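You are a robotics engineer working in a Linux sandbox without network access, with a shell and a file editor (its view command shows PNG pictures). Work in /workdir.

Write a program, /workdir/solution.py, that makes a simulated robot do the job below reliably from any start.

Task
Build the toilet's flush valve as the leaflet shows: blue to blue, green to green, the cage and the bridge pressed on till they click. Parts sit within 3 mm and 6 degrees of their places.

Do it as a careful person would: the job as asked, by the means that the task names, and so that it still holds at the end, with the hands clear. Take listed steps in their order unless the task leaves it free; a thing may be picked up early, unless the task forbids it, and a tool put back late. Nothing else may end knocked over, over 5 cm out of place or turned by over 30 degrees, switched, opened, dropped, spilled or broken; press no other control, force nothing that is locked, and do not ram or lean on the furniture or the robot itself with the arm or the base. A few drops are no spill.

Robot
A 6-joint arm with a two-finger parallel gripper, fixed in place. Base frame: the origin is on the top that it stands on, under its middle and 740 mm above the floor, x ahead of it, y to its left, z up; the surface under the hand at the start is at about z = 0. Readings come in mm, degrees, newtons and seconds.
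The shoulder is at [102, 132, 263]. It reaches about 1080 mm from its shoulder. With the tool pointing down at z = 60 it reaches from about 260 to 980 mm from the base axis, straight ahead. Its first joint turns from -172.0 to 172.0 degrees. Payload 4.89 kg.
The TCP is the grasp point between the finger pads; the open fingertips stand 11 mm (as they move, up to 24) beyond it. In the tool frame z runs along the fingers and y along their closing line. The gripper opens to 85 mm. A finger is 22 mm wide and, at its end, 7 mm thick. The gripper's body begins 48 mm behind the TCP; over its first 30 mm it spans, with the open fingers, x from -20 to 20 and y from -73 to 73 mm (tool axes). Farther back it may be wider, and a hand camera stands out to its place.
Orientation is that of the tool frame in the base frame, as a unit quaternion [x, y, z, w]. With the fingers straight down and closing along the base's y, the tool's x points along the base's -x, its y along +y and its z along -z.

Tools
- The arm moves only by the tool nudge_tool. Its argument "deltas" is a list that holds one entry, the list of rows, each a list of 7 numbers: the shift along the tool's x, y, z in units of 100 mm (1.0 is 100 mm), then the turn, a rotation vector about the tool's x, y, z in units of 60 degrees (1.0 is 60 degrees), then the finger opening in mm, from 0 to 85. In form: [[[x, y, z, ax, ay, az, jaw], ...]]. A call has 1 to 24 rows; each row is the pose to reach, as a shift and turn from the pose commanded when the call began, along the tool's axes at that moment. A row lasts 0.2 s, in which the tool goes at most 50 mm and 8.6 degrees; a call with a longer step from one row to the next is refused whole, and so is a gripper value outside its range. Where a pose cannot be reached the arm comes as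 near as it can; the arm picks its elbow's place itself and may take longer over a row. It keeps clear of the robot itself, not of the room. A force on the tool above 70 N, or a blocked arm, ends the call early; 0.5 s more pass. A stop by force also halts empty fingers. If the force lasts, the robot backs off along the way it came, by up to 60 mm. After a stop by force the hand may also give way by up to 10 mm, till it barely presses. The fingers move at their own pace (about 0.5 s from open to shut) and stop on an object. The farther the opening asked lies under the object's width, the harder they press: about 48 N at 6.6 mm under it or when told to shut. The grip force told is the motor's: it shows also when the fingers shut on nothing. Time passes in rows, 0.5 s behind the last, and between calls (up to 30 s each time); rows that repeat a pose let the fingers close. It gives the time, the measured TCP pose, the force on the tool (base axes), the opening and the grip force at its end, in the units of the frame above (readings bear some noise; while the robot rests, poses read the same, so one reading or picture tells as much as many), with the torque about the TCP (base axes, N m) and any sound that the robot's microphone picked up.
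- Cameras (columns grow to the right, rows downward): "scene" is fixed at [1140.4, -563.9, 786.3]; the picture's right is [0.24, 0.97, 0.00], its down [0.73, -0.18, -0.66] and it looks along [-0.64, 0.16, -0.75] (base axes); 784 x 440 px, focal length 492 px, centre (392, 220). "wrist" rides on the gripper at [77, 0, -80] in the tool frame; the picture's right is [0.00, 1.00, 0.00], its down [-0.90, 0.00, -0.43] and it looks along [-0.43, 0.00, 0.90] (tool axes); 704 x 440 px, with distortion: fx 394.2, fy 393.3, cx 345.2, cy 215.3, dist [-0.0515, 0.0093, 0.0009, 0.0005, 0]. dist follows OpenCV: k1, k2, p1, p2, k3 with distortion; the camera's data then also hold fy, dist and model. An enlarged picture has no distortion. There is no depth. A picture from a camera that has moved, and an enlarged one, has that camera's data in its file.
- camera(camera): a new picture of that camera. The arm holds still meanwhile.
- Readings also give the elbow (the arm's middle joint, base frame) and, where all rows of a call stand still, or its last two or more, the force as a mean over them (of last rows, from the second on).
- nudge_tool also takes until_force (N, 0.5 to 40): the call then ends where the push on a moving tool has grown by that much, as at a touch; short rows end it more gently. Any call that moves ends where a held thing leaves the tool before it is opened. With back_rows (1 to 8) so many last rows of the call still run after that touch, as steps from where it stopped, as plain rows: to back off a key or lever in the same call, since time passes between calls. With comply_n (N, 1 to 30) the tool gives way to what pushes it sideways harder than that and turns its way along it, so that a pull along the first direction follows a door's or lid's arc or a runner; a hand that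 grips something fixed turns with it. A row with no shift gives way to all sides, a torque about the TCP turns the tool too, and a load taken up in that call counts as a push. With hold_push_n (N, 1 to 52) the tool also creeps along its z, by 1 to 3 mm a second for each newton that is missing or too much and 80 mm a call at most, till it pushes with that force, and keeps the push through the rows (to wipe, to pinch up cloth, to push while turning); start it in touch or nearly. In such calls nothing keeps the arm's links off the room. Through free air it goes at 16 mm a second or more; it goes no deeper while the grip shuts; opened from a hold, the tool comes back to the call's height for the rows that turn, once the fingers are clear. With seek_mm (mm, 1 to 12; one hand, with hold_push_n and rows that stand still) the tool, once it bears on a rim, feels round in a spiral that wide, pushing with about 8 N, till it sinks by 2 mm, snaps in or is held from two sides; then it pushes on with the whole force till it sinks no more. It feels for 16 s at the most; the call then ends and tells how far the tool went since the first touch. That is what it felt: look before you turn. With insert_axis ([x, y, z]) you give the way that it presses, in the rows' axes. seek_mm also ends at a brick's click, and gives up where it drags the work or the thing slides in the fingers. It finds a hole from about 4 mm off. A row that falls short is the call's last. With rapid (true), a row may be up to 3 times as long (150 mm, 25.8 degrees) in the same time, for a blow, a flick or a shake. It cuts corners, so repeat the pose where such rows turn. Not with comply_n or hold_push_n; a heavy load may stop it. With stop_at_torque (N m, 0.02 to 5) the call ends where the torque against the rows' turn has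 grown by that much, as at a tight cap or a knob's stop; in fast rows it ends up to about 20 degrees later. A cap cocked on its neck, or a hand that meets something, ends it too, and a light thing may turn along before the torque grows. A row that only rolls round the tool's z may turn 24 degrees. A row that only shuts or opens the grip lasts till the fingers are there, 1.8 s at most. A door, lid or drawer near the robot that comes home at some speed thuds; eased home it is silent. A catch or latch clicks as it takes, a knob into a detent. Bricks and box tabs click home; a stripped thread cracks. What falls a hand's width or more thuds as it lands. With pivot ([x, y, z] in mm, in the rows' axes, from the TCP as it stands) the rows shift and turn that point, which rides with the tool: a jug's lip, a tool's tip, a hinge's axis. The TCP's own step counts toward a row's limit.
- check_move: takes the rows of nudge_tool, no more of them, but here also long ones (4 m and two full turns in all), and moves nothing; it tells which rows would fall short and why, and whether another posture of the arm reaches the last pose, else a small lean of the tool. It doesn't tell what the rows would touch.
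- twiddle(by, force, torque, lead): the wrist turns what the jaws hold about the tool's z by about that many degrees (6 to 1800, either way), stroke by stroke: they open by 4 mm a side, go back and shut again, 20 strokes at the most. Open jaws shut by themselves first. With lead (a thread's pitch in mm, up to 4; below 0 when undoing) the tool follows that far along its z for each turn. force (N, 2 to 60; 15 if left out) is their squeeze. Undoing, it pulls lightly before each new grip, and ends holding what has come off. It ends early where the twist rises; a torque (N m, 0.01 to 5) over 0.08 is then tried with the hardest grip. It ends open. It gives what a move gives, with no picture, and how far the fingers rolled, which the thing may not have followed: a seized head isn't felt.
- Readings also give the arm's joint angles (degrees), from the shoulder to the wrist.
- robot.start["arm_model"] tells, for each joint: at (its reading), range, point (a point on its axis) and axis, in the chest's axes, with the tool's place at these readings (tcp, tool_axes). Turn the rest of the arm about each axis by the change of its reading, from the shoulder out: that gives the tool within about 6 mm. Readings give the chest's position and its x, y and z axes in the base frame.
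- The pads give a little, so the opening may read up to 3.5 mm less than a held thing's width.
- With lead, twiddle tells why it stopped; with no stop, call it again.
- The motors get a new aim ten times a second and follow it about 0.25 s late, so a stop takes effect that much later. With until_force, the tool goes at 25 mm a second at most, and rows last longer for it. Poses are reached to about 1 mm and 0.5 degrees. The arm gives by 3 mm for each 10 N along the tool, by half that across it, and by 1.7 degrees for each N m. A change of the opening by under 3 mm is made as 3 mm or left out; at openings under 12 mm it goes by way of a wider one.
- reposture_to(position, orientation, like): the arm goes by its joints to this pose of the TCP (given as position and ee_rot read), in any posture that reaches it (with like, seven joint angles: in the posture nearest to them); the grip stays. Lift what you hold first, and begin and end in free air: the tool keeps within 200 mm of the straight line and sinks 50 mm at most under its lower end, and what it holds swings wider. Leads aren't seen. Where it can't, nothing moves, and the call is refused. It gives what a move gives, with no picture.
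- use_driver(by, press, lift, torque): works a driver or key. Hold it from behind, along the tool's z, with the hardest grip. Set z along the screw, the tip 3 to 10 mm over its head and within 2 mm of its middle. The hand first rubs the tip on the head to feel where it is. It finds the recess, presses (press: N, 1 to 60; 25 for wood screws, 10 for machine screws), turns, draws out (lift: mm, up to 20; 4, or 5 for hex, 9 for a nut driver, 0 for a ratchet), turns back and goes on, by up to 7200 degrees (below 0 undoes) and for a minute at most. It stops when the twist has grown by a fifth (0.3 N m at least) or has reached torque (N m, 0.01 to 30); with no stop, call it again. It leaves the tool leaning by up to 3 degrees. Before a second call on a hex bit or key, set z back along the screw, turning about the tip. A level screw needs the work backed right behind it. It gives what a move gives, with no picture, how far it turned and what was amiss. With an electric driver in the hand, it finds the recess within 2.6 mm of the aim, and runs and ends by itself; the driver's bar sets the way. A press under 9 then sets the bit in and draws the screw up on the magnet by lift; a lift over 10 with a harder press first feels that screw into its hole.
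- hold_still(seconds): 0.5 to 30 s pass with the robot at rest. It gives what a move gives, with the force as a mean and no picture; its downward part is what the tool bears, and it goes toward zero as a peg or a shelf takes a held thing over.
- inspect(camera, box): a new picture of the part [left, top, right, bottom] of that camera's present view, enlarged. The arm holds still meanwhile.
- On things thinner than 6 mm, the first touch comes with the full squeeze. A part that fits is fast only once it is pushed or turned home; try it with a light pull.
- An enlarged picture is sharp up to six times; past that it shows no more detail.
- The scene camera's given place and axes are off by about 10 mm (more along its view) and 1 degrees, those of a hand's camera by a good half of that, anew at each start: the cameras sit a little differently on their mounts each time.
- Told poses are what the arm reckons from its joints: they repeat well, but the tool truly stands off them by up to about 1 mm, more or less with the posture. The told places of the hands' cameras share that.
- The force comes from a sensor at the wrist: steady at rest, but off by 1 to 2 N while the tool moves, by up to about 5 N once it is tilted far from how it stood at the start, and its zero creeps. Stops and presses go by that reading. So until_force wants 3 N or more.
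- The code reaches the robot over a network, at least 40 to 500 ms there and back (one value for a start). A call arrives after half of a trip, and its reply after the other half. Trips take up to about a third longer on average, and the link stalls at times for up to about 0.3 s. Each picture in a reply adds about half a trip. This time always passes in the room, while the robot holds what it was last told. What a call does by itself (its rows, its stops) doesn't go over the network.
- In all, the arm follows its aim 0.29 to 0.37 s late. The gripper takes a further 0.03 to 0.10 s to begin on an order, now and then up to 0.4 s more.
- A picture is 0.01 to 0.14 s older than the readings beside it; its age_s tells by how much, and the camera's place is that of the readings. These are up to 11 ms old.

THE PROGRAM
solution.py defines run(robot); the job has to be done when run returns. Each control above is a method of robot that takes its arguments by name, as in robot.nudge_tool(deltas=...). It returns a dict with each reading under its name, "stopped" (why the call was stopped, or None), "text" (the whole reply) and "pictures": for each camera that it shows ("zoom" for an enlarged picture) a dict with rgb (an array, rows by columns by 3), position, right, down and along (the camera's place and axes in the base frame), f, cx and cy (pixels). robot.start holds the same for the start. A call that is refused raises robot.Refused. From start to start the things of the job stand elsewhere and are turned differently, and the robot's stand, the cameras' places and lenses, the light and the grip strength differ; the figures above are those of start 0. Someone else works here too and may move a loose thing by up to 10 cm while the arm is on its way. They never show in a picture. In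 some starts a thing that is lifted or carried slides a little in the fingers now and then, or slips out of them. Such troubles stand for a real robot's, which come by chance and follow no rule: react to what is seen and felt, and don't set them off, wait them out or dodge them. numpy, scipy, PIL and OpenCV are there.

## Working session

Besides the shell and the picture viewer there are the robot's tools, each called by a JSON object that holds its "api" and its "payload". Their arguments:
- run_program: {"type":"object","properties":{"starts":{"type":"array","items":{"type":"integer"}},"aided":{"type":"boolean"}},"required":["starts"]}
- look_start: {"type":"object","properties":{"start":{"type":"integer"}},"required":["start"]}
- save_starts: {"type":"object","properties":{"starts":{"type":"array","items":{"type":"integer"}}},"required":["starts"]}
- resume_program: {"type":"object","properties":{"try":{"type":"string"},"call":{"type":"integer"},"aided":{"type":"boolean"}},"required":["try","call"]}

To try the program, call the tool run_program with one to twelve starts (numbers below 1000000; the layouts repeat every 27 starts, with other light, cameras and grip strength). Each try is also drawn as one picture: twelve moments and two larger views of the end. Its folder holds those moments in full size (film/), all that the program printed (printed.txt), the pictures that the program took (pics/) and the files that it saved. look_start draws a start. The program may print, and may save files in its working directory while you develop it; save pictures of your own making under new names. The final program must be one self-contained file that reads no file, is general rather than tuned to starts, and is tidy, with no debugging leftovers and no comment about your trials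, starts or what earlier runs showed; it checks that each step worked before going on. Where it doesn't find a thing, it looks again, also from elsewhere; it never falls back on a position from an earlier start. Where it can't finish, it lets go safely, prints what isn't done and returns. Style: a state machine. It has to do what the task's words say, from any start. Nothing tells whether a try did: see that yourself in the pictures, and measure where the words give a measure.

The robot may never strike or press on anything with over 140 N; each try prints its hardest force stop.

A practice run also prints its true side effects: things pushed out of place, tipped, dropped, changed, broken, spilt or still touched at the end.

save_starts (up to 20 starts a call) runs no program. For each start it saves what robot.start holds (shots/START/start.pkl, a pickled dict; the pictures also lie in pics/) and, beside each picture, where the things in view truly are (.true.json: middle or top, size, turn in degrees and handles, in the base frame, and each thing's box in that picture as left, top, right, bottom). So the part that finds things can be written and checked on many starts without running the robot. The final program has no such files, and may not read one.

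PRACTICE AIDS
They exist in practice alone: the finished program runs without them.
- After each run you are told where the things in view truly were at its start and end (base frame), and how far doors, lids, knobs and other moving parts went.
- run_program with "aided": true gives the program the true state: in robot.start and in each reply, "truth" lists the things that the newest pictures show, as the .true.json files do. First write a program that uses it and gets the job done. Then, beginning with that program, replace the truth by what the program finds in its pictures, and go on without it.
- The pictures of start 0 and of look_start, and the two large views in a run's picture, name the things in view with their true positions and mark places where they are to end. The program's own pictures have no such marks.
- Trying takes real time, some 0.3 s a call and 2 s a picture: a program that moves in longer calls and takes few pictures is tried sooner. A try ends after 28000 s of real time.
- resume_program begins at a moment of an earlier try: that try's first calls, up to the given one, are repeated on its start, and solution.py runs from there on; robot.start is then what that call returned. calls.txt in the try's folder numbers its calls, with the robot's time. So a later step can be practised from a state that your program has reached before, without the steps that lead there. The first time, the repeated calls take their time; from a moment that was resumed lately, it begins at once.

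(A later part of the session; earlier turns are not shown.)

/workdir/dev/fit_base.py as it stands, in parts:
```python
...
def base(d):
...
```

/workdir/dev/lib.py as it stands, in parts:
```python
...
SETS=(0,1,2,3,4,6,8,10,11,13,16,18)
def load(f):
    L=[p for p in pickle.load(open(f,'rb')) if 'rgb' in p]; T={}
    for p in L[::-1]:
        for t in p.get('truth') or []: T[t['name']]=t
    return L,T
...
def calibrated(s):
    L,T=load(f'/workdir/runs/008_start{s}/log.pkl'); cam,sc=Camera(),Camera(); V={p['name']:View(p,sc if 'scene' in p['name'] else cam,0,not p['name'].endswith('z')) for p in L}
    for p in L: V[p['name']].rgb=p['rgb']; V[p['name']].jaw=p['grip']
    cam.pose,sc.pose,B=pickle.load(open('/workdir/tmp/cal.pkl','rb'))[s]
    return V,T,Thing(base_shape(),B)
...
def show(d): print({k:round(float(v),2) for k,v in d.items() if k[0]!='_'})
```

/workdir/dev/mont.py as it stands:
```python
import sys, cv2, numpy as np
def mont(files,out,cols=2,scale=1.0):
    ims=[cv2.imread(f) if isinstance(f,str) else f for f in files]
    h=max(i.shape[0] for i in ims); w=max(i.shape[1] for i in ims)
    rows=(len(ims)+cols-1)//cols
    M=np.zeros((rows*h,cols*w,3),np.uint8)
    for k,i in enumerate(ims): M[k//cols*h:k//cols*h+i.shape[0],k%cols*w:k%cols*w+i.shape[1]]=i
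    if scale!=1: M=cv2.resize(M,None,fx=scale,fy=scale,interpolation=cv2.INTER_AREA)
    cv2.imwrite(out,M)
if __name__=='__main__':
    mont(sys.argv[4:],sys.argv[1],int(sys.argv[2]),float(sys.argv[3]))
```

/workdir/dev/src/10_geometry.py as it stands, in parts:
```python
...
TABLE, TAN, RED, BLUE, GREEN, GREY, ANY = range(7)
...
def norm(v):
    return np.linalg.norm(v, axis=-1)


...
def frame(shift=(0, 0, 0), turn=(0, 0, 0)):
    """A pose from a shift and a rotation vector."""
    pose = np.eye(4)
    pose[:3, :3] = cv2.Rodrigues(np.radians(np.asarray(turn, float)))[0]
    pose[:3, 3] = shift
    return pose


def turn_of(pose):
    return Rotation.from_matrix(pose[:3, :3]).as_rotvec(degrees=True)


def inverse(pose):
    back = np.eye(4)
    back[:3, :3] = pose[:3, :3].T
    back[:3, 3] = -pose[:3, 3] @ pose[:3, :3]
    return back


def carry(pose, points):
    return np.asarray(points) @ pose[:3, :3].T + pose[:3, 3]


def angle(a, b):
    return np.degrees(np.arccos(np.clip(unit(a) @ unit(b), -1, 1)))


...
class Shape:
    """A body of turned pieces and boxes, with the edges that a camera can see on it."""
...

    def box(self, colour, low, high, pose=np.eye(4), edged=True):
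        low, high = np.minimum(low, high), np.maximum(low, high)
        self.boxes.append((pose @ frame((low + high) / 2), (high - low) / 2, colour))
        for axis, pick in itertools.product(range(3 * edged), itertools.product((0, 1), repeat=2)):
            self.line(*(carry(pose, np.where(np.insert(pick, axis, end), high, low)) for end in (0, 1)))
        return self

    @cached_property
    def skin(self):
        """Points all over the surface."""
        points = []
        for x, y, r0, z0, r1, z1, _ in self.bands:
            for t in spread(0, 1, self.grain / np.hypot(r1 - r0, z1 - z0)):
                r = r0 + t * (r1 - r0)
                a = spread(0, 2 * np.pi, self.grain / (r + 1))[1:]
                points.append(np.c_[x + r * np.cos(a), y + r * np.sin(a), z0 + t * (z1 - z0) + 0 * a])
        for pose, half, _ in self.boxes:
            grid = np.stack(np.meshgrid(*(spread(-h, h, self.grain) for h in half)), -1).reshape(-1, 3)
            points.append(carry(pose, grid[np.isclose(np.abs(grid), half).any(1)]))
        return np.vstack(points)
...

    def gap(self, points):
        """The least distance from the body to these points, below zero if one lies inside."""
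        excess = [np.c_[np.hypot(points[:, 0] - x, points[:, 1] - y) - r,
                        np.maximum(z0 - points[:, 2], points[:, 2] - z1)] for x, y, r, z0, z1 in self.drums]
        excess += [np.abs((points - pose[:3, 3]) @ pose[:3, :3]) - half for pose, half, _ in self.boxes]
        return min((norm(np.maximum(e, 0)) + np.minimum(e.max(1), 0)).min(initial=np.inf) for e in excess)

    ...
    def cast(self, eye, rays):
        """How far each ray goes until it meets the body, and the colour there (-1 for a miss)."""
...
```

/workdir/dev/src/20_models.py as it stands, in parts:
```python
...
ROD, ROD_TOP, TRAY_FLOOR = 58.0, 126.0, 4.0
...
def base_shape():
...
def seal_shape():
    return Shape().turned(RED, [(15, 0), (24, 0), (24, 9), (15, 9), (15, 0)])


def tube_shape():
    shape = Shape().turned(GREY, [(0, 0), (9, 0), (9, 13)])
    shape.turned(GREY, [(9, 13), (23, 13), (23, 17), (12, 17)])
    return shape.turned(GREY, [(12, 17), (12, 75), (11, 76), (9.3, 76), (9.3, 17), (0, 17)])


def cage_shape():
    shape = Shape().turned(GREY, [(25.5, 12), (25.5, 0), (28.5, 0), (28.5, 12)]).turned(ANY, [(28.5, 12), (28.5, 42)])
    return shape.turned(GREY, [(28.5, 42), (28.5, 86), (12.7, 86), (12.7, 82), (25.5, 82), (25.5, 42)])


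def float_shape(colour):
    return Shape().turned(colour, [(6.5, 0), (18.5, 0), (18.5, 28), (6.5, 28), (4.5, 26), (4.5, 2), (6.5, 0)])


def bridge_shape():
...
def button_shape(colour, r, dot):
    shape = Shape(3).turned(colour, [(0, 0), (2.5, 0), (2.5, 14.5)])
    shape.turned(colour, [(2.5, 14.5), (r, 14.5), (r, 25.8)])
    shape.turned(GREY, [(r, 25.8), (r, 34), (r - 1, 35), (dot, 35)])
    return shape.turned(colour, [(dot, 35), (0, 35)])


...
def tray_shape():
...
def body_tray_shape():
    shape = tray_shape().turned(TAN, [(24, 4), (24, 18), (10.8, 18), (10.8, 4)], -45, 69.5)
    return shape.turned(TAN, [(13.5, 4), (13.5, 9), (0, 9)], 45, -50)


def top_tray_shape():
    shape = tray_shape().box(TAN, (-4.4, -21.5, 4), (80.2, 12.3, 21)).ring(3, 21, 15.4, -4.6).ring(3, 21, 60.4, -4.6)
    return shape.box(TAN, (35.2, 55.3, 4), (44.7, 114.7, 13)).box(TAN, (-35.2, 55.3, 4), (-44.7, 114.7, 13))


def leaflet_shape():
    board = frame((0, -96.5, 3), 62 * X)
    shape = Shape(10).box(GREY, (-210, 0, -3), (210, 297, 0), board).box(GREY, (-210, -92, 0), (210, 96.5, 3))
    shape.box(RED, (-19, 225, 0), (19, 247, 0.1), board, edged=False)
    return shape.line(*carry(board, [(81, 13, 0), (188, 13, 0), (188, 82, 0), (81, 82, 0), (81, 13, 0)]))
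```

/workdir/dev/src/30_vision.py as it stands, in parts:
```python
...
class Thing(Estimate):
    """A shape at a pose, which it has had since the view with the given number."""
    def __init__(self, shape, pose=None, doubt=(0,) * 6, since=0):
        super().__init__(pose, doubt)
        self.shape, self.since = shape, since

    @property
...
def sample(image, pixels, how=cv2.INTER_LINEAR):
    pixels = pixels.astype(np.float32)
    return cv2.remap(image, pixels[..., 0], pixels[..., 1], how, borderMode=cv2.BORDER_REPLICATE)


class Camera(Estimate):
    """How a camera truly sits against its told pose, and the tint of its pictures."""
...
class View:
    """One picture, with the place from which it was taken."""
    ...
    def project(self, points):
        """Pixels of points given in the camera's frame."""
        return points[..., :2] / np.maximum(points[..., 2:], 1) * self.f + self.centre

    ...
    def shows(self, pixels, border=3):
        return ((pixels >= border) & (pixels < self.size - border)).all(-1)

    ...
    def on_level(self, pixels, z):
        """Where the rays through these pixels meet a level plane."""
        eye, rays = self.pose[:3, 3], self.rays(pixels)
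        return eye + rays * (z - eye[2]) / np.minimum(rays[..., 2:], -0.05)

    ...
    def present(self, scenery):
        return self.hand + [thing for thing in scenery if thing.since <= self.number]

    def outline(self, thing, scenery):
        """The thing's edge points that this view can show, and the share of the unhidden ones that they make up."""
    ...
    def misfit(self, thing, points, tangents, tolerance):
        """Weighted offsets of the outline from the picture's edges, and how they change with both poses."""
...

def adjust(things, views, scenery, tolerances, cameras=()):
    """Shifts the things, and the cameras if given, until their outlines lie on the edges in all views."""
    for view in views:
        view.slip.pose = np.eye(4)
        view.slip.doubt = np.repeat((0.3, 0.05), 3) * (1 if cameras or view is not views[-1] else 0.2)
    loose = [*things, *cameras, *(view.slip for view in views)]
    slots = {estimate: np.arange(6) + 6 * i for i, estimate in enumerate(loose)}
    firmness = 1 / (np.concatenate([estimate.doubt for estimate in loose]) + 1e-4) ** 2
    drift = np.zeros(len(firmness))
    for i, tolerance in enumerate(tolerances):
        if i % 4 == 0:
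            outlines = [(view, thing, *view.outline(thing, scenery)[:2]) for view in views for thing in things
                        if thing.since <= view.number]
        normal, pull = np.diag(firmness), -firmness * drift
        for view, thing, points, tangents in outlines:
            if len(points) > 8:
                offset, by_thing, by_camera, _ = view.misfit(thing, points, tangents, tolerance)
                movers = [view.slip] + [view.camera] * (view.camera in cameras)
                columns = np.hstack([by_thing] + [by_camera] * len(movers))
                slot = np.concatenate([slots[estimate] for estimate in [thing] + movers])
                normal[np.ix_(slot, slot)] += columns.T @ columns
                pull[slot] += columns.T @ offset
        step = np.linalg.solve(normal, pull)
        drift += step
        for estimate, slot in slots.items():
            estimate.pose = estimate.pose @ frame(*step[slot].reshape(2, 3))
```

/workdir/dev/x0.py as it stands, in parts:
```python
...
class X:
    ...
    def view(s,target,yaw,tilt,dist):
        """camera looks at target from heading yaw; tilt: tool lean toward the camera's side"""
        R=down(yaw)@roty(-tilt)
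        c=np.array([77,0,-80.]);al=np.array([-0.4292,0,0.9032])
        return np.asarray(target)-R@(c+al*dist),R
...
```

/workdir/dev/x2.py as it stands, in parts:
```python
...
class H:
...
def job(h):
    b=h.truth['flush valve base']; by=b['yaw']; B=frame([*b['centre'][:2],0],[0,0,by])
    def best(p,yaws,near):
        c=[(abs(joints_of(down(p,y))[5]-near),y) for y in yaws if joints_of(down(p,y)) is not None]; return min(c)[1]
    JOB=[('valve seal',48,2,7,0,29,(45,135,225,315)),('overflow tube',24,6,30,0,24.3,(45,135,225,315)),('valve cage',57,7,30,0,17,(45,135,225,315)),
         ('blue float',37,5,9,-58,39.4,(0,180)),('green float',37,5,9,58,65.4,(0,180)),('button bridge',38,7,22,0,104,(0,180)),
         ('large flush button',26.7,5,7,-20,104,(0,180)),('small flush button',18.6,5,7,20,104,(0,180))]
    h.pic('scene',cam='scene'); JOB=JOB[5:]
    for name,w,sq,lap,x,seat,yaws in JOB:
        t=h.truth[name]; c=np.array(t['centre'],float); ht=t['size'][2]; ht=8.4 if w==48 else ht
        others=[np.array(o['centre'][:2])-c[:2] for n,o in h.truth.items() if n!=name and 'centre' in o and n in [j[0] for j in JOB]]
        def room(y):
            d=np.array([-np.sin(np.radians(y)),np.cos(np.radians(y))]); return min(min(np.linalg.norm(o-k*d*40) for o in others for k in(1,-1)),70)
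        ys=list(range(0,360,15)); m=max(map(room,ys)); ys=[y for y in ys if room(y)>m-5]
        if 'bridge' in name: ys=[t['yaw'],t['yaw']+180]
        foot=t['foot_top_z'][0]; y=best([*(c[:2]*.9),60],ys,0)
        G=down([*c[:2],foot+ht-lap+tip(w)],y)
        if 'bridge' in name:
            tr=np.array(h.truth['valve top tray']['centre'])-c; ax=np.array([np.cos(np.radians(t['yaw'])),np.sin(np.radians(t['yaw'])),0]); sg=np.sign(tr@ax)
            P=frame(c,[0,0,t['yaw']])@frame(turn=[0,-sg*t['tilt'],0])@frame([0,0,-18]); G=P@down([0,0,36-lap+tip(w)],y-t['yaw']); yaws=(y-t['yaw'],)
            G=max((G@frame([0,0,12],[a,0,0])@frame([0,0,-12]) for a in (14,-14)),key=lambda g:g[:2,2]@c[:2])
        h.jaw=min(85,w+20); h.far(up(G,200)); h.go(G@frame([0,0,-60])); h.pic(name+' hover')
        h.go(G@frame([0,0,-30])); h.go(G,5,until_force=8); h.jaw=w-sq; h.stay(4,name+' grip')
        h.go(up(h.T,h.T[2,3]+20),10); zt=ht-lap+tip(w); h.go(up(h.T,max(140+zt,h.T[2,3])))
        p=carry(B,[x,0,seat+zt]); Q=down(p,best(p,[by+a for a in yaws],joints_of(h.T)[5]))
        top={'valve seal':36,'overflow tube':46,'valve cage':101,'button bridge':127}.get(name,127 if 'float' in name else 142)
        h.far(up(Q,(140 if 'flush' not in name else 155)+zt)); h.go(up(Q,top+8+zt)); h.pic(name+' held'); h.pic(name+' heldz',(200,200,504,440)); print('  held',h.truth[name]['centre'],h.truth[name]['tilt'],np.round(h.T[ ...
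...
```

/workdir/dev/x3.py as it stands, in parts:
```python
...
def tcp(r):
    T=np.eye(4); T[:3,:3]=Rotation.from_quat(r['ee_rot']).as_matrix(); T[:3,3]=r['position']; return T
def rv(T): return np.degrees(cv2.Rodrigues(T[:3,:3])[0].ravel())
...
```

View /workdir/tmp/a.png

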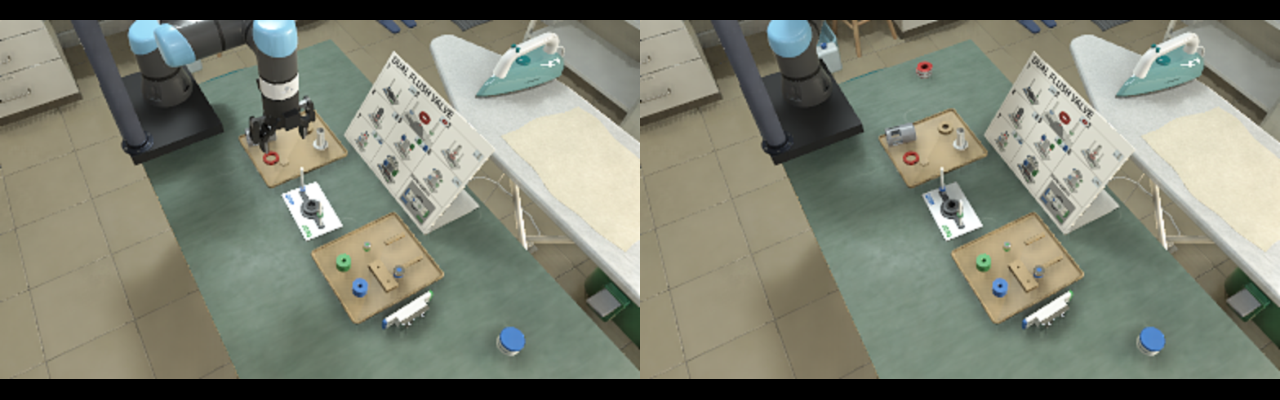

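```bash
cd /workdir
python3 - <<'E'
s=open('/workdir/dev/src/20_models.py').read()
s=s.replace("Shape(10).box(GREY, (-210, 0, -3), (210, 297, 0), board)","Shape(10).box(ANY, (-210, 0, -3), (210, 297, 0), board)")
s=s.replace("    shape.box(RED, (-19, 225, 0), (19, 247, 0.1), board, edged=False)\n","")
open('/workdir/dev/src/20_models.py','w').write(s)
s=open('/workdir/dev/src/10_geometry.py').read()
s=s.replace('''    def gap(self''','''    @cached_property
    def colours(self):
        return sorted({min(piece[-1], GREY) for piece in self.bands + self.boxes})

    def gap(self''')
open('/workdir/dev/src/10_geometry.py','w').write(s)
s=open('/workdir/dev/src/30_vision.py').read()
s=s.replace('''

def adjust(''','''
    def unexplained(self, scenery):
        """The picture's colours, with ANY wherever a known thing accounts for them."""
        pixels = np.stack(np.meshgrid(*(np.arange(2.0, n + 2, 4) for n in self.size)), -1)
        known = self.cast(self.present(scenery), self.rays(pixels.reshape(-1, 2)))[1].reshape(pixels.shape[:2])
        colours = self.colours.copy()
        for colour in (RED, BLUE, GREEN, GREY, ANY):
            mask = cv2.dilate((known == colour).astype(np.uint8), np.ones((3, 3), np.uint8))
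            mask = cv2.resize(mask, tuple(self.size), interpolation=cv2.INTER_NEAREST) > 0
            colours[mask & ((colours == colour) | (colour == ANY))] = ANY
        return colours

    def match(self, colours, shape, poses, slack):
        """Slides the shape, in each of these poses at one spot, over the colours: (score, pose) where it fits best."""
        middle = carry(inverse(self.pose) @ poses[0], shape.middle)
        centre, cell = self.project(middle), shape.radius / 16 * self.f * norm(middle) / middle[2] ** 2

        def grid(cells, parts):
            steps = (np.arange((2 * cells + 1) * parts) + 0.5) / parts - cells - 0.5
            return centre + cell * np.stack(np.meshgrid(steps, steps), -1)

        fine = grid(19 + slack, 3)
        seen = np.where(self.shows(fine, 0), sample(colours, fine, cv2.INTER_NEAREST), ANY)
        layers = np.dstack([seen == colour for colour in shape.colours] + [seen != ANY]).astype(np.float32)
        layers = cv2.resize(layers, None, fx=1 / 3, fy=1 / 3, interpolation=cv2.INTER_AREA)
        rays, found = self.rays(grid(19, 1).reshape(-1, 2)), []
        for pose in poses:
            stencil = self.cast([Thing(shape, pose)], rays)[1].reshape(39, 39)
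            inside = np.dstack([stencil == colour for colour in shape.colours]).astype(np.float32)
            inside[..., -1] += 0.5 * (stencil == ANY)
            rim = (cv2.dilate(inside, np.ones((5, 5), np.uint8)).reshape(inside.shape) > 0) & (stencil < 0)[..., None]
            inside *= np.where(np.array(shape.colours) == GREY, 1, 3) / np.float32(1)
            inside /= inside.sum() + 1e-6
            kernel = np.dstack([2 * inside - rim / (rim.sum() + 1e-6), -inside.sum(2)]).astype(np.float32)
            _, score, _, at = cv2.minMaxLoc(cv2.matchTemplate(layers, kernel, cv2.TM_CCORR))
            at = centre + cell * (np.array(at) - slack)
            here = carry(pose, shape.middle)
            found.append((score, frame(self.on_level(at, here[2]) - here) @ pose))
        return found

    def guesses(self, colours, shape, rests, allowed):
        """Poses in which the shape would explain patches of its colours, the likeliest first."""
        cell = shape.radius / 3
        centre = self.on_level(self.size / 2, 0)
        steps = np.arange(-900, 900, cell) if shape.radius > 90 else np.arange(-450, 450, cell)
        height = carry(rests[0], shape.middle)[2]
        spots = np.stack(np.meshgrid(centre[0] + steps, centre[1] + steps, [height]), -1)[:, :, 0]
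        pixels = self.pixels(spots)
        scale = self.f / norm(centre - self.pose[:3, 3])
        own = cv2.GaussianBlur(np.isin(colours, shape.colours).astype(np.float32), (0, 0), 0.6 * cell * scale)
        if len(shape.colours) > 1:
            rare = np.isin(colours, shape.colours[:-1]).astype(np.float32)
            own *= cv2.blur(rare, (int(2 * shape.radius * scale),) * 2) > 0.004
        own = cv2.GaussianBlur(sample(own, pixels) * self.shows(pixels) * allowed(spots), (0, 0), 1)
        found = []
        for _ in range(12):
            peak = np.unravel_index(own.argmax(), own.shape)
            if own[peak] < 0.12:
                break
            own[norm(spots - spots[peak]) < shape.radius] = 0
            middles = [carry(rest, shape.middle) for rest in rests]
            poses = [frame(self.on_level(pixels[peak], m[2]) - m) @ rest for m, rest in zip(middles, rests)]
            found += sorted(self.match(colours, shape, poses, 14), key=lambda guess: -guess[0])[:5]
        found.sort(key=lambda guess: -guess[0])
        again = []
        for _, pose in found[:16]:
            middle = carry(pose, shape.middle)
            poses = [frame(middle, turn * Z) @ frame(-middle) @ pose for turn in (0, -5, 5, -10, 10)]
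            again.append(max(self.match(colours, shape, poses, 4), key=lambda guess: guess[0]))
        return sorted((guess for guess in again if allowed(carry(guess[1], shape.middle))), key=lambda guess: -guess[0])


def rests_of(shape, tilts, floor, step=15):
    """The poses in which the shape can rest, given its stable tilts."""
    rests = []
    for tilt in tilts:
        pose = frame(turn=tilt)
        pose[2, 3] = floor - carry(pose, shape.skin)[:, 2].min()
        alike = not shape.boxes and abs(pose[2, 2]) > 0.99
        rests += [frame(turn=yaw * Z) @ pose for yaw in range(0, 360, 360 if alike else step)]
    return rests


def adjust(''')
s=s.replace("            inside *= np.where(np.array(shape.colours) == GREY, 1, 3) / np.float32(1)\n","            inside *= np.where(np.array(shape.colours) == GREY, 1, 3)\n")
open('/workdir/dev/src/30_vision.py','w').write(s)
E
cat > tmp/t1.py <<'E'
exec(open('/workdir/dev/lib.py').read())
import json
def tabletop(view):
    mask=cv2.morphologyEx((view.colours==TABLE).astype(np.uint8),cv2.MORPH_OPEN,np.ones((7,7),np.uint8))
    n,lab,st,_=cv2.connectedComponentsWithStats(mask); big=st[1:,4]; keep=1+np.flatnonzero(big>.25*big.max())
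    hull=cv2.convexHull(cv2.findNonZero(np.isin(lab,keep).astype(np.uint8))); m=cv2.fillConvexPoly(np.zeros_like(mask),hull,1)
    def allowed(p):
        px=view.pixels(np.reshape(p,(1,-1,3))*(1,1,0)) if p.ndim<3 else view.pixels(p*(1,1,0))
        return ((sample(m,px,cv2.INTER_NEAREST)>0)&view.shows(px)).reshape(p.shape[:-1])&(norm(p[...,:2])<1150)
    return allowed
SH=dict(base=base_shape(),tray=tray_shape(),leaf=leaflet_shape())
for s in range(20):
    S=pickle.load(open(f'shots/{s}/start.pkl','rb')); T={}
    for f in glob.glob(f'shots/{s}/pics/*.true.json'):
        d=json.load(open(f)); d=d if isinstance(d,list) else d.get('things',d)
        for t in d: T[t['name']]=t
    if s in SETS: T=load(f'runs/008_start{s}/log.pkl')[1]
    v=View(S['pictures']['scene'],Camera(),0); al=tabletop(v); line=f'{s:2}'
    for k,n in (('base','flush valve base'),('leaf','flush valve leaflet'),('tray','valve body tray')):
        t0=time.time(); sh=SH[k]; G=v.guesses(v.colours,sh,rests_of(sh,[0*X],0)[:12 if k=='tray' else 99],al)
        t=T.get(n); f=lambda g:(f"{g[0]:.2f} {norm(g[1][:2,3]-t['centre'][:2]):3.0f}mm {(turn_of(g[1])[2]-t['yaw']+180)%360-180:4.0f}" if t else f'{g[0]:.2f} ?')
        other=[g for g in G if norm(g[1][:2,3]-G[0][1][:2,3])>60 or abs(turn_of(inverse(g[1])@G[0][1])[2])>30]
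        line+=f' | {k} {f(G[0])} / {f(other[0]) if other else "-"} {time.time()-t0:.1f}s'
    print(line)
E
python3 tmp/t1.py
```

```text
 0 | base 0.15 630mm  112 / 0.11 387mm  157 1.0s | leaf 0.57 793mm  127 / 0.43 774mm  -53 0.4s | tray 0.59  19mm    0 / 0.49 449mm    0 0.2s
 1 | base 0.53  21mm    1 / 0.36  21mm -179 1.0s | leaf 0.46 746mm   55 / - 0.3s | tray 0.52 490mm -180 / 0.40  37mm -180 0.2s
 2 | base 0.46  39mm    2 / 0.31  38mm -178 0.8s | leaf 0.46  11mm    5 / 0.35  28mm -180 0.2s | tray 0.57 497mm -163 / 0.37  36mm  177 0.2s
 3 | base 0.51  24mm    0 / 0.36  24mm -180 1.0s | leaf 0.41  28mm   -0 / 0.36  29mm -180 0.3s | tray 0.70 478mm  171 / 0.30 478mm   91 0.2s
 4 | base 0.55  20mm    2 / 0.39  20mm  177 1.0s | leaf 0.51 868mm  120 / 0.48 815mm  -55 0.4s | tray 0.55  15mm    0 / 0.43 460mm    0 0.2s
 5 | base 0.43   6mm    0 / 0.31   6mm -175 1.0s | leaf 0.39  13mm   -5 / - 0.3s | tray 0.47 452mm  176 / 0.42   7mm -179 0.2s
 6 | base 0.42  15mm   -1 / 0.32  15mm  179 0.9s | leaf 0.44  19mm   -0 / 0.38  19mm -180 0.3s | tray 0.63 470mm -180 / 0.30  23mm -180 0.2sTraceback (most recent call last):
  File "/workdir/tmp/t1.py", line 23, in <module>
    line+=f' | {k} {f(G[0])} / {f(other[0]) if other else "-"} {time.time()-t0:.1f}s'
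                      ~^^^
IndexError: list index out of range
```

```bash
cd /workdir && cat > tmp/t2.py <<'E'
src=open('tmp/t1.py').read(); exec(src[:src.index('for s in range(20)')])
PAL=np.array([(90,110,90),(110,170,220),(0,0,255),(255,60,0),(0,220,0),(255,255,255),(0,0,0)],np.uint8)
ims=[]
for s in (0,7,1,9):
    S=pickle.load(open(f'shots/{s}/start.pkl','rb')); p=S['pictures']['scene']; v=View(p,Camera(),0); al=tabletop(v); print(p['position'],v.camera.tint)
    x,y=np.meshgrid(np.arange(784.),np.arange(440.)); m=al(v.on_level(np.dstack([x,y]),0))
    im=PAL[v.colours]; im[~m]//=2; ims+=[im]
mont(ims,'tmp/a.png',2,.9)
E
python3 tmp/t2.py
```

```text
[1140.4 -563.9  786.3] 0.019052467346191926
[ -325.5 -1352.9   860.1] 0.04783431053161655
[ -200.9 -1099.2   672.6] -0.02315422296524029
[    1.4 -1198.8   650.5] 0.07741894483566275
```

View /workdir/tmp/a.png

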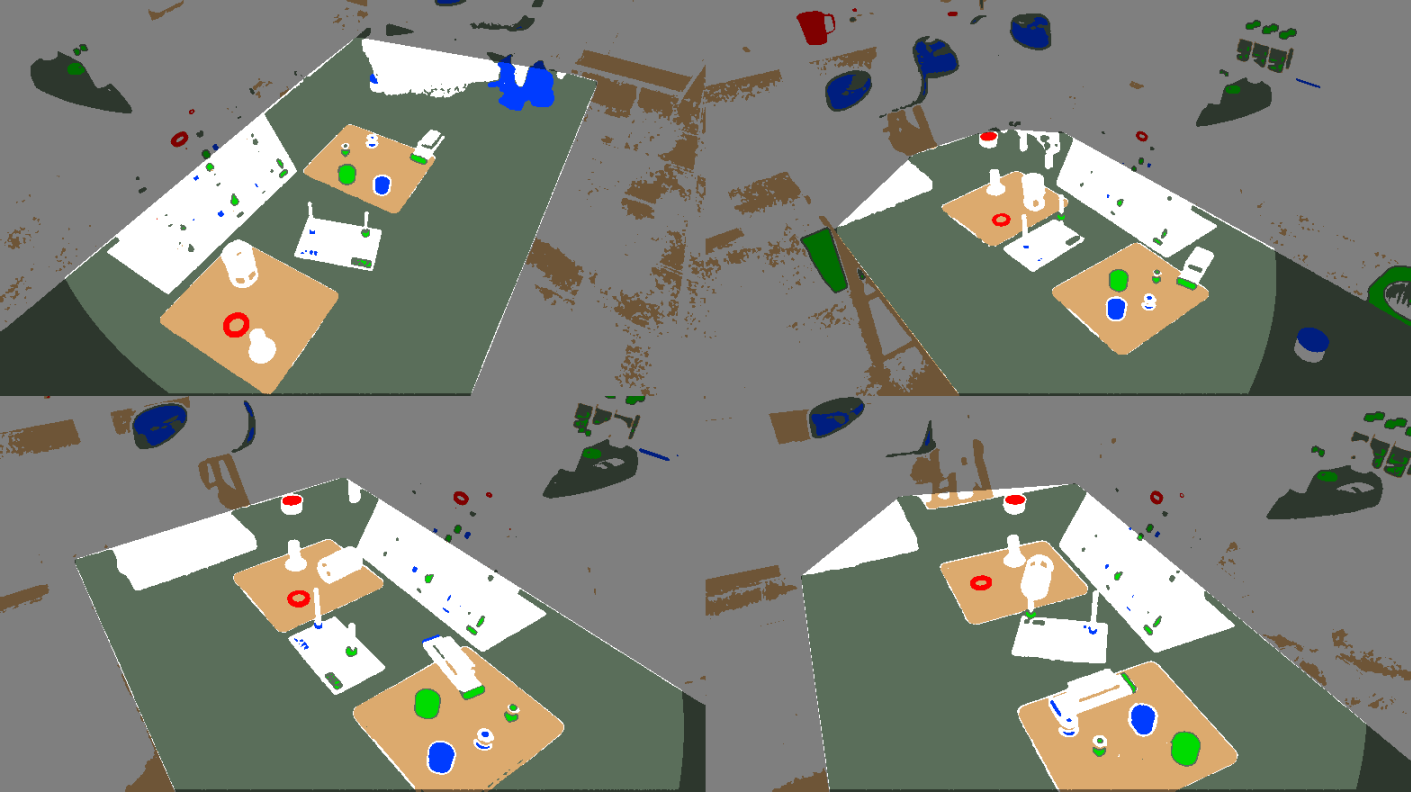

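```bash
cd /workdir && python3 - <<'E'
s=open('/workdir/dev/src/30_vision.py').read()
a=s.index("    def guesses("); b=s.index("def rests_of")
s=s[:a]+'''    def on_table(self, points):
        """Whether the foot of each point lies within the table's outline in this picture."""
        pixels = self.pixels(np.reshape(points, (-1, np.shape(points)[-2], 3)) * (1, 1, 0))
        return ((sample(self.table, pixels, cv2.INTER_NEAREST) > 0) & self.shows(pixels)).reshape(np.shape(points)[:-1])

    @cached_property
    def table(self):
        mask = cv2.morphologyEx((self.colours == TABLE).astype(np.uint8), cv2.MORPH_OPEN, np.ones((7, 7), np.uint8))
        _, labels, stats, _ = cv2.connectedComponentsWithStats(mask)
        if len(stats) < 2 or self.hand:
            return np.ones_like(mask)
        main = np.isin(labels, 1 + np.flatnonzero(stats[1:, 4] > 0.25 * stats[1:, 4].max())).astype(np.uint8)
        return cv2.fillConvexPoly(np.zeros_like(mask), cv2.convexHull(cv2.findNonZero(main)), 1)

    def patches(self, colours, shape):
        """The middles of patches on the table that have the shape's colours and about its size."""
        cell = shape.radius / 5
        spots = np.stack(np.meshgrid(np.arange(-500, 1150, cell), np.arange(-1150, 1150, cell), [15]), -1)[:, :, 0]
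        pixels = self.pixels(spots)
        within = self.on_table(spots)

        def cover(wanted, reach):
            mask = cv2.blur(np.isin(colours, wanted).astype(np.float32), (3, 3))
            return cv2.GaussianBlur(sample(mask, pixels) * self.shows(pixels), (0, 0), reach)

        strength = (cover(shape.colours, 2) - 0.8 * cover(shape.colours, 6)) * within
        if len(shape.colours) > 1:
            strength *= cover(shape.colours[:-1], 4) > 0.002
        found = []
        while len(found) < 10 and strength.max() > 0.08:
            found.append(spots[np.unravel_index(strength.argmax(), strength.shape)])
            strength[norm(spots - found[-1]) < shape.radius] = 0
        return found

    def guesses(self, colours, shape, rests, spots):
        """Resting poses near the spots in which the shape would explain the colours, the likeliest first."""
        middles = [carry(rest, shape.middle) for rest in rests]
        found = []
        for pixel in filter(self.shows, map(self.pixels, spots)):
            poses = [frame(self.on_level(pixel, middle[2]) - middle) @ rest for middle, rest in zip(middles, rests)]
            found += sorted(self.match(colours, shape, poses, 14), key=first, reverse=True)[:6]
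        turned = []
        for _, pose in sorted(found, key=first, reverse=True)[:18]:
            middle = carry(pose, shape.middle)
            poses = [frame(middle, turn * Z) @ frame(-middle) @ pose for turn in (0, -5, 5, -10, 10)]
            turned.append(max(self.match(colours, shape, poses, 4), key=first))
        distinct = []
        for score, pose in sorted(turned, key=first, reverse=True):
            if score > 0.1 and not any(alike(shape, pose, other, shape.radius / 4, 15) for other in distinct):
                distinct.append(pose)
        return distinct

    def agreement(self, thing, scenery):
        """How much of the thing's outline is in sight, and how well edges and colours bear it out."""
        points, tangents, share = self.outline(thing, scenery)
        if len(points) <= 8:
            return 0.0, 0.0
        pixels = self.pixels(carry(thing.pose, thing.shape.skin[::1 + len(thing.shape.skin) // 600]))
        rays = self.rays(pixels[self.shows(pixels)])
        depth, expected = self.cast([thing], rays)
        others = [other for other in self.present(scenery) if other is not thing]
        seen = self.colours[tuple(np.round(pixels[self.shows(pixels)]).astype(int).T[::-1])]
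        weight = (depth < self.cast(others, rays)[0] + 2) * (expected >= 0) * np.where(expected < GREY, 3, expected == GREY)
        colour = (weight @ (seen == expected) + 1) / (weight.sum() + 1)
        return share, self.misfit(thing, points, tangents, 0.3)[3] * (0.5 + 0.5 * colour)


def first(pair):
    return pair[0]


def alike(shape, a, b, shift, turn):
    """Whether two poses of a shape differ by less than this; a roll about its axis doesn't count for a round one."""
    off = norm(turn_of(inverse(a) @ b)) if shape.boxes else angle(a[:3, 2], b[:3, 2])
    return off < turn and norm(carry(a, shape.middle) - carry(b, shape.middle)) < shift


'''+s[b:]
s=s.replace("alike = not shape.boxes and abs(pose[2, 2]) > 0.99","round_ = not shape.boxes and abs(pose[2, 2]) > 0.99").replace("360 if alike else step","360 if round_ else step")
s=s.replace("""        super().__init__(pose, doubt)
        self.shape, self.since = shape, since
""","""        super().__init__(pose, doubt)
        self.shape, self.since = shape, since
""")
open('/workdir/dev/src/30_vision.py','w').write(s)
E
cat > dev/src/40_bench.py <<'E'
# ---------------------------------------------------------------- what is known of the bench

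LEVEL = (8, 8, 0, 0, 0, 8)
FINE = (1.5, 1, 0.7, 0.5, 0.4, 0.3)
GOOD = 0.45


class Fixture(Thing):
    """A thing that stands on the table and is not to be moved."""

    def __init__(self, name, shape):
        super().__init__(shape, doubt=LEVEL)
        self.name, self.rests = name, rests_of(shape, [0 * X], 0)


class Part(Thing):
    """A piece of the valve. Its seat is its pose on the base, its tilts are the ways in which it can lie."""

    def __init__(self, name, shape, seat, tilts):
        super().__init__(shape, doubt=(6, 6, 6, 10, 10, 10 * bool(shape.boxes)))
        self.name, self.seat, self.rests = name, frame(seat), rests_of(shape, tilts, TRAY_FLOOR)
        self.fitted = False


def valve_parts():
    """The parts in the leaflet's order."""
    tilts = [0 * Y, 90 * Y, 180 * Y]
    return [
        Part("seal", seal_shape(), (0, 0, 30), tilts[:2]),
        Part("overflow tube", tube_shape(), (0, 0, 26), [0 * Y, 100.5 * Y, 48 * Y, 180 * Y]),
        Part("cage", cage_shape(), (0, 0, 18), tilts),
        Part("blue float", float_shape(BLUE), (-ROD, 0, 40), tilts[:2]),
        Part("green float", float_shape(GREEN), (ROD, 0, 66), tilts[:2]),
        Part("bridge", bridge_shape(), (0, 0, 104), [0 * X, 90 * X, -90 * X, 180 * X]),
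        Part("blue button", button_shape(BLUE, 13.35, 5.4), (-20, 0, 116), tilts),
        Part("green button", button_shape(GREEN, 9.3, 3.85), (20, 0, 116), tilts),
    ]


class Bench:
    """All pictures so far, and the poses of the things that they show."""

    def __init__(self):
        self.views, self.wrist_camera, self.scene_camera = [], Camera(), Camera()
        self.base, self.leaflet = Fixture("base", base_shape()), Fixture("leaflet", leaflet_shape())
        self.trays = [Fixture("body tray", body_tray_shape()), Fixture("top tray", top_tray_shape())]
        self.parts = valve_parts()
        self.stand = Thing(stand_shape(), np.eye(4))

    @property
    def scenery(self):
        return [thing for thing in (self.stand, self.base, self.leaflet, *self.trays, *self.parts) if thing.pose is not None]

    def witnesses(self, thing, most=4):
        """The newest wrist views that show the thing as it now stands."""
        return [view for view in self.views if view.camera is self.wrist_camera and view.number >= thing.since
                and view.shows(view.pixels(thing.middle), -20)][-most:]

    def rating(self, thing, views):
        shares, marks = np.array([view.agreement(thing, self.scenery) for view in views]).T
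        return shares @ marks / max(shares.sum(), 0.4)

    def candidates(self, thing, view, spots=None, most=5):
        """(rating, pose) of likely places of the thing in this view, the best first."""
        kept, thing.pose = thing.pose, None
        colours = view.unexplained(self.scenery)
        spots = view.patches(colours, thing.shape) if spots is None else spots
        found = []
        for thing.pose in view.guesses(colours, thing.shape, thing.rests, spots)[:most]:
            adjust([thing], [view], self.scenery, np.geomspace(thing.shape.radius / 14, 0.5, 10))
            found.append((self.rating(thing, [view]), thing.pose))
        thing.pose = kept
        return sorted(found, key=first, reverse=True)

    def find(self, thing, views):
        """Searches the views for the thing; its pose is None afterwards if none of them shows it."""
        thing.pose, best = None, (GOOD, None)
        found = sorted((pair for view in views for pair in self.candidates(thing, view)), key=first, reverse=True)
        for _, thing.pose in found[:5]:
            witnesses = self.witnesses(thing) or views
            adjust([thing], witnesses, self.scenery, (2, 2) + FINE)
            best = max(best, (self.rating(thing, witnesses), thing.pose), key=first)
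        thing.pose = best[1]
        return thing.pose is not None


E
cat >> dev/src/20_models.py <<'E'
def stand_shape():
    """The robot's own pedestal and mast."""
    shape = Shape(12).box(ANY, (-112, -217, 55), (152, 142, 102)).turned(ANY, [(100, 0), (100, 55)])
    return shape.turned(ANY, [(30, 100), (30, 500)], -75, -165)


E
cat > tmp/t1.py <<'E'
exec(open('/workdir/dev/lib.py').read())
import json
for s in range(20):
    S=pickle.load(open(f'shots/{s}/start.pkl','rb')); T={}
    for f in glob.glob(f'shots/{s}/pics/*.true.json'):
        d=json.load(open(f)); d=d if isinstance(d,list) else d.get('things',d)
        for t in d: T[t['name']]=t
    if s in SETS: T=load(f'runs/008_start{s}/log.pkl')[1]
    b=Bench(); v=View(S['pictures']['scene'],b.scene_camera,0); line=f'{s:2}'
    for th,n in ((b.base,'flush valve base'),(b.leaflet,'flush valve leaflet'),(b.trays[0],'valve body tray'),(b.trays[1],'valve top tray')):
        t0=time.time(); spots=None
        if th is b.leaflet: spots=[carry(b.base.pose@frame(turn=a*Z),(300,0,130)) for a in range(0,360,30)]
        G=b.candidates(th,v,spots)
        if not G: line+=' | none'; continue
        t=T.get(n); f=lambda g:(f"{g[0]:.2f} {norm(g[1][:2,3]-t['centre'][:2]):3.0f}mm {(turn_of(g[1])[2]-t['yaw']+180)%360-180:4.0f}" if t else f'{g[0]:.2f}      ?    ')
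        other=[g for g in G if not alike(th.shape,g[1],G[0][1],60,30)]; th.pose=G[0][1]
        line+=f' | {f(G[0])} / {other[0][0] if other else 0:.2f} {time.time()-t0:.1f}s'
    print(line)
E
python3 tmp/t1.py
```

```text
 0 | 0.73  26mm    0 / 0.59 1.0s | 0.44 674mm -179 / 0.36 0.4s | 0.70  23mm   -0 / 0.48 0.4s | 0.67  32mm    0 / 0.38 0.3s
 1 | 0.73  23mm   -0 / 0.53 0.9s | 0.26 784mm  177 / 0.11 0.4s | 0.59  32mm    0 / 0.53 0.4s | 0.65  21mm   -1 / 0.44 0.3s
 2 | 0.71  30mm   -0 / 0.53 0.9s | 0.73  30mm   -0 / 0.28 0.4s | 0.61  34mm   -0 / 0.58 0.5s | 0.64  20mm    0 / 0.53 0.5s
 3 | 0.70  23mm   -1 / 0.53 1.0s | 0.78  24mm   -1 / 0.24 0.4s | 0.51 479mm   -9 / 0.44 0.4s | 0.70  22mm   -0 / 0.41 0.4s
 4 | 0.69  19mm    0 / 0.53 1.0s | 0.30 892mm   91 / 0.30 0.4s | 0.69  19mm   -1 / 0.53 0.5s | 0.65  24mm   -0 / 0.42 0.4s
 5 | 0.64   7mm    1 / 0.51 1.0s | 0.77   7mm   -1 / 0.43 0.4s | 0.51 454mm  178 / 0.17 0.4s | 0.43      ?     / 0.16 0.4s
 6 | 0.66  14mm   -1 / 0.50 1.0s | 0.75  19mm   -1 / 0.49 0.4s | 0.51 477mm  179 / 0.46 0.4s | 0.65  12mm   -0 / 0.42 0.4s
 7 | 0.64  27mm    0 / 0.54 0.9s | 0.28 928mm   57 / 0.23 0.4s | 0.57  39mm    2 / 0.50 0.4s | 0.64  20mm    0 / 0.40 0.4s
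 8 | 0.68  11mm   -1 / 0.53 1.0s | 0.17 1140mm   79 / 0.17 0.4s | 0.48  10mm    1 / 0.40 0.4s | 0.37   4mm -177 / 0.30 0.4s
 9 | 0.71  10mm   -1 / 0.31 1.0s | 0.31      ?     / 0.21 0.4s | 0.63  11mm   -1 / 0.52 0.3s | 0.60      ?     / 0.43 0.3s
10 | 0.71  12mm    0 / 0.53 0.9s | 0.26 743mm -176 / 0.22 0.4s | 0.62  19mm   -0 / 0.51 0.4s | 0.61  12mm    1 / 0.42 0.4s
11 | 0.69  12mm   -0 / 0.56 1.0s | 0.75  13mm    0 / 0.38 0.4s | 0.46 502mm   17 / 0.40 0.4s | 0.69  11mm    0 / 0.37 0.4s
12 | 0.70   6mm   -0 / 0.53 0.9s | 0.40 859mm   50 / 0.37 0.4s | 0.64   7mm   -1 / 0.54 0.4s | 0.68      ?     / 0.48 0.4s
13 | 0.72  31mm    0 / 0.53 1.0s | 0.35 379mm  100 / 0.34 0.4s | 0.72  28mm    0 / 0.55 0.3s | 0.72  41mm   -0 / 0.40 0.3s
14 | 0.69   7mm   -0 / 0.54 1.0s | 0.77   7mm    0 / 0.51 0.4s | 0.51 470mm -180 / 0.48 0.4s | 0.68      ?     / 0.41 0.4s
15 | 0.69  17mm    0 / 0.53 0.8s | 0.26 374mm  -96 / 0.26 0.4s | 0.60  20mm   -1 / 0.47 0.4s | 0.60  21mm   -0 / 0.46 0.4s
16 | 0.73  17mm   -0 / 0.52 0.7s | 0.41 717mm -105 / 0.24 0.4s | 0.66  21mm    0 / 0.55 0.4s | 0.70  13mm   -0 / 0.39 0.4s
17 | 0.73  13mm   -1 / 0.53 1.0s | 0.35 978mm  150 / 0.22 0.4s | 0.61  17mm   -1 / 0.52 0.5s | 0.69   8mm   -1 / 0.43 0.4s
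18 | 0.67  14mm    0 / 0.50 1.0s | 0.75  15mm   -0 / 0.55 0.4s | 0.58  14mm    0 / 0.53 0.3s | 0.66  15mm    0 / 0.39 0.3s
19 | 0.69  17mm    2 / 0.54 0.9s | 0.72      ?     / 0.55 0.4s | 0.63      ?     / 0.46 0.4s | 0.65      ?     / 0.43 0.4s
```

```bash
cd /workdir
cat > tmp/v1.py <<'E'
exec(open('/workdir/dev/lib.py').read()); exec(open('dev/kin.py').read())
import json
for s in range(20):
    S=pickle.load(open(f'shots/{s}/start.pkl','rb')); T={}
    for f in glob.glob(f'shots/{s}/pics/*.true.json'):
        d=json.load(open(f)); d=d if isinstance(d,list) else d.get('things',d)
        for t in d: T[t['name']]=t
    r=[int(np.hypot(t['centre'][0]-60,t['centre'][1])) for n,t in T.items() if any(k in n for k in('seal','tube','cage','float','button'))]
    print(s,S['position'],S['ee_rot'],S['joint angles'],min(r),max(r),np.round(S['pictures']['scene']['position']))
print([ (k,str(v)[:200]) for k,v in S.items() if k not in('pictures','text','arm_model','truth')][-6:])
E
python3 tmp/v1.py; cat runs/005_start16/printed.txt | cut -c1-260 | head -12
```

```text
0 [447.5, 18.1, 279.7] [0.001, 1.0, 0.0, 0.0] [-17.6, -13.1, 0.0, 126.4, 113.4, 90.0, -17.5] 297 952 [1140. -564.  786.]
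1 [247.9, -507.6, 272.7] [0.0, 1.0, 0.001, 0.0] [-84.0, 9.5, 0.0, 105.8, 115.2, 90.0, -84.0] 303 867 [ -201. -1099.   673.]
2 [148.2, -474.1, 301.2] [0.0, 1.0, -0.001, -0.003] [-95.5, -0.1, 0.0, 111.8, 111.9, 90.3, -95.5] 310 914 [ -136. -1460.   921.]
3 [369.4, -238.2, 329.2] [-0.001, 1.0, 0.0, 0.0] [-57.7, -15.2, 0.0, 120.3, 105.0, 90.0, -57.7] 370 955 [  -98. -1256.  1131.]
4 [571.1, -69.0, 350.7] [0.0, 1.0, 0.0, 0.0] [-22.8, 2.4, 0.0, 101.7, 104.0, 90.0, -22.8] 370 960 [1347. -573. 1082.]
5 [476.1, -370.2, 300.8] [0.0, 1.0, 0.0, 0.001] [-55.6, 10.0, 0.0, 100.8, 110.8, 90.0, -55.6] 371 935 [ -168. -1319.  1062.]
6 [423.6, -320.9, 255.3] [0.0, 1.0, 0.001, -0.001] [-57.5, 3.2, 0.0, 115.8, 118.9, 90.0, -57.4] 312 978 [ -102. -1254.  1145.]
7 [271.5, -518.0, 259.3] [0.0, 1.0, 0.0, 0.0] [-81.7, 12.6, 0.0, 104.1, 116.7, 90.0, -81.6] 361 928 [ -326. -1353.   860.]
8 [462.3, -156.3, 264.3] [0.0, 1.0, 0.0, 0.0] [-39.3, -5.1, 0.0, 122.5, 117.4, 90.0, -39.3] 378 914 [1319.  375.  603.]
9 [182.7, -474.8, 333.0] [0.001, 1.0, -0.002, 0.0] [-91.3, -0.5, 0.0, 107.4, 107.0, 90.0, -91.3] 363 916 [    1. -1199.   650.]
10 [-162.3, -758.7, 342.3] [-0.001, 1.0, 0.0, 0.0] [-116.1, 42.5, 0.0, 46.4, 88.9, 90.0, -116.1] 267 846 [ -208. -1174.   673.]
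11 [79.3, -557.6, 336.5] [0.0, 1.0, -0.001, 0.0] [-102.0, 8.6, 0.0, 96.9, 105.6, 90.0, -102.0] 313 965 [  -63. -1312.   626.]
12 [234.8, -418.2, 309.4] [0.0, 1.0, 0.0, 0.0] [-84.5, -4.7, 0.0, 114.9, 110.2, 90.0, -84.5] 350 958 [ -371. -1356.   887.]
13 [523.8, -184.3, 311.6] [0.0, 1.0, 0.0, 0.0] [-37.3, 1.7, 0.0, 108.3, 109.9, 90.0, -37.3] 289 806 [   7. -584.  914.]
14 [547.3, -226.6, 259.5] [0.0, 1.0, -0.001, 0.001] [-39.4, 9.8, 0.0, 107.7, 117.5, 90.0, -39.4] 350 881 [ -157. -1216.  1117.]
15 [221.4, -602.5, 314.8] [0.0, 1.0, 0.0, 0.0] [-87.4, 18.2, 0.0, 88.1, 106.3, 90.0, -87.4] 313 937 [  -65. -1219.   735.]
16 [-280.6, -723.3, 434.0] [0.0, 1.0, 0.0, 0.0] [-124.9, 48.7, 0.0, 21.6, 70.3, 90.0, -124.8] 307 797 [ -174. -1222.   697.]
17 [244.6, -581.9, 316.0] [0.0, 1.0, 0.0, 0.0] [-85.1, 16.4, 0.0, 90.3, 106.8, 90.0, -85.1] 345 846 [-180. -976.  744.]
18 [378.0, -311.3, 292.9] [0.0, 1.0, 0.0, 0.0] [-61.9, -5.0, 0.0, 117.8, 112.7, 90.0, -61.9] 293 909 [  -61. -1216.  1120.]
19 [23.5, -626.6, 347.6] [0.0, 1.0, -0.001, 0.0] [-105.7, 17.6, 0.0, 83.9, 101.6, 90.0, -105.7] 301 982 [  -20. -1202.   760.]
[('grip_width', '85.1'), ('grip_force', '0.0'), ('joint angles', '[-105.7, 17.6, 0.0, 83.9, 101.6, 90.0, -105.7]'), ('elbow', '[32.0, -125.9, 668.0]'), ('chest position', '[-0.1, 0.2, 263.2]'), ('chest axes', '[[1.0, 0.0004, 0.0], [-0.0004, 1.0, 0.0], [0.0, 0.0, 1.0]]')]
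[0, 0, -90] {'stopped': None, 'would fall short': "row 1, 2 (row 1: the arm would meet the robot's body; short by 42.0 mm and 0.0 degrees; no clear posture reaches the last pose from here)", 'pictures': {}} would fall short: row 1, 2 (row 1: the arm would meet
[0, 0, -10] {'stopped': None, 'would fall short': "row 2 (row 2: the arm would meet the robot's body; short by 6.0 mm and 0.0 degrees; no clear posture reaches the last pose from here)", 'pictures': {}} would fall short: row 2 (row 2: the arm would meet the ro
[0, 0, 10] {'stopped': None, 'every row is in reach': '', 'pictures': {}} every row is in reach 0.9
[50, 0, 0] {'stopped': None, 'would fall short': "row 1, 2 (row 1: the arm would meet the robot's body; short by 21.0 mm and 0.0 degrees; no clear posture reaches the last pose from here)", 'pictures': {}} would fall short: row 1, 2 (row 1: the arm would meet 
[-50, 0, 0] {'stopped': None, 'would fall short': 'row 2 (row 2: joint 3 at its end (1 is at the shoulder); short by 8.0 mm and 0.0 degrees; no clear posture reaches the last pose from here)', 'pictures': {}} would fall short: row 2 (row 2: joint 3 at its end 
[0, 50, 0] {'stopped': None, 'would fall short': "row 1, 2 (row 1: the arm would meet the robot's body; short by 24.0 mm and 0.0 degrees; no clear posture reaches the last pose from here)", 'pictures': {}} would fall short: row 1, 2 (row 1: the arm would meet 
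[0, -50, 0] {'stopped': None, 'would fall short': 'row 1, 2 (row 1: joint 3 at its end (1 is at the shoulder); short by 5.0 mm and 0.0 degrees; no clear posture reaches the last pose from here)', 'pictures': {}} would fall short: row 1, 2 (row 1: joint 3 at it
[500, 200, -100] {'stopped': None, 'would fall short': "row 1, 2 (row 1: the arm would meet the robot's body; short by 272.0 mm and 0.0 degrees; another posture of the arm reaches the last pose)", 'pictures': {}} would fall short: row 1, 2 (row 1: the arm woul
time_s: 6.3
position: [200.4, -549.6, 329.8]
ee_rot: [0.001, 1.0, 0.0, -0.001]
ft_force: [-0.2, 0.1, 0.3]
```

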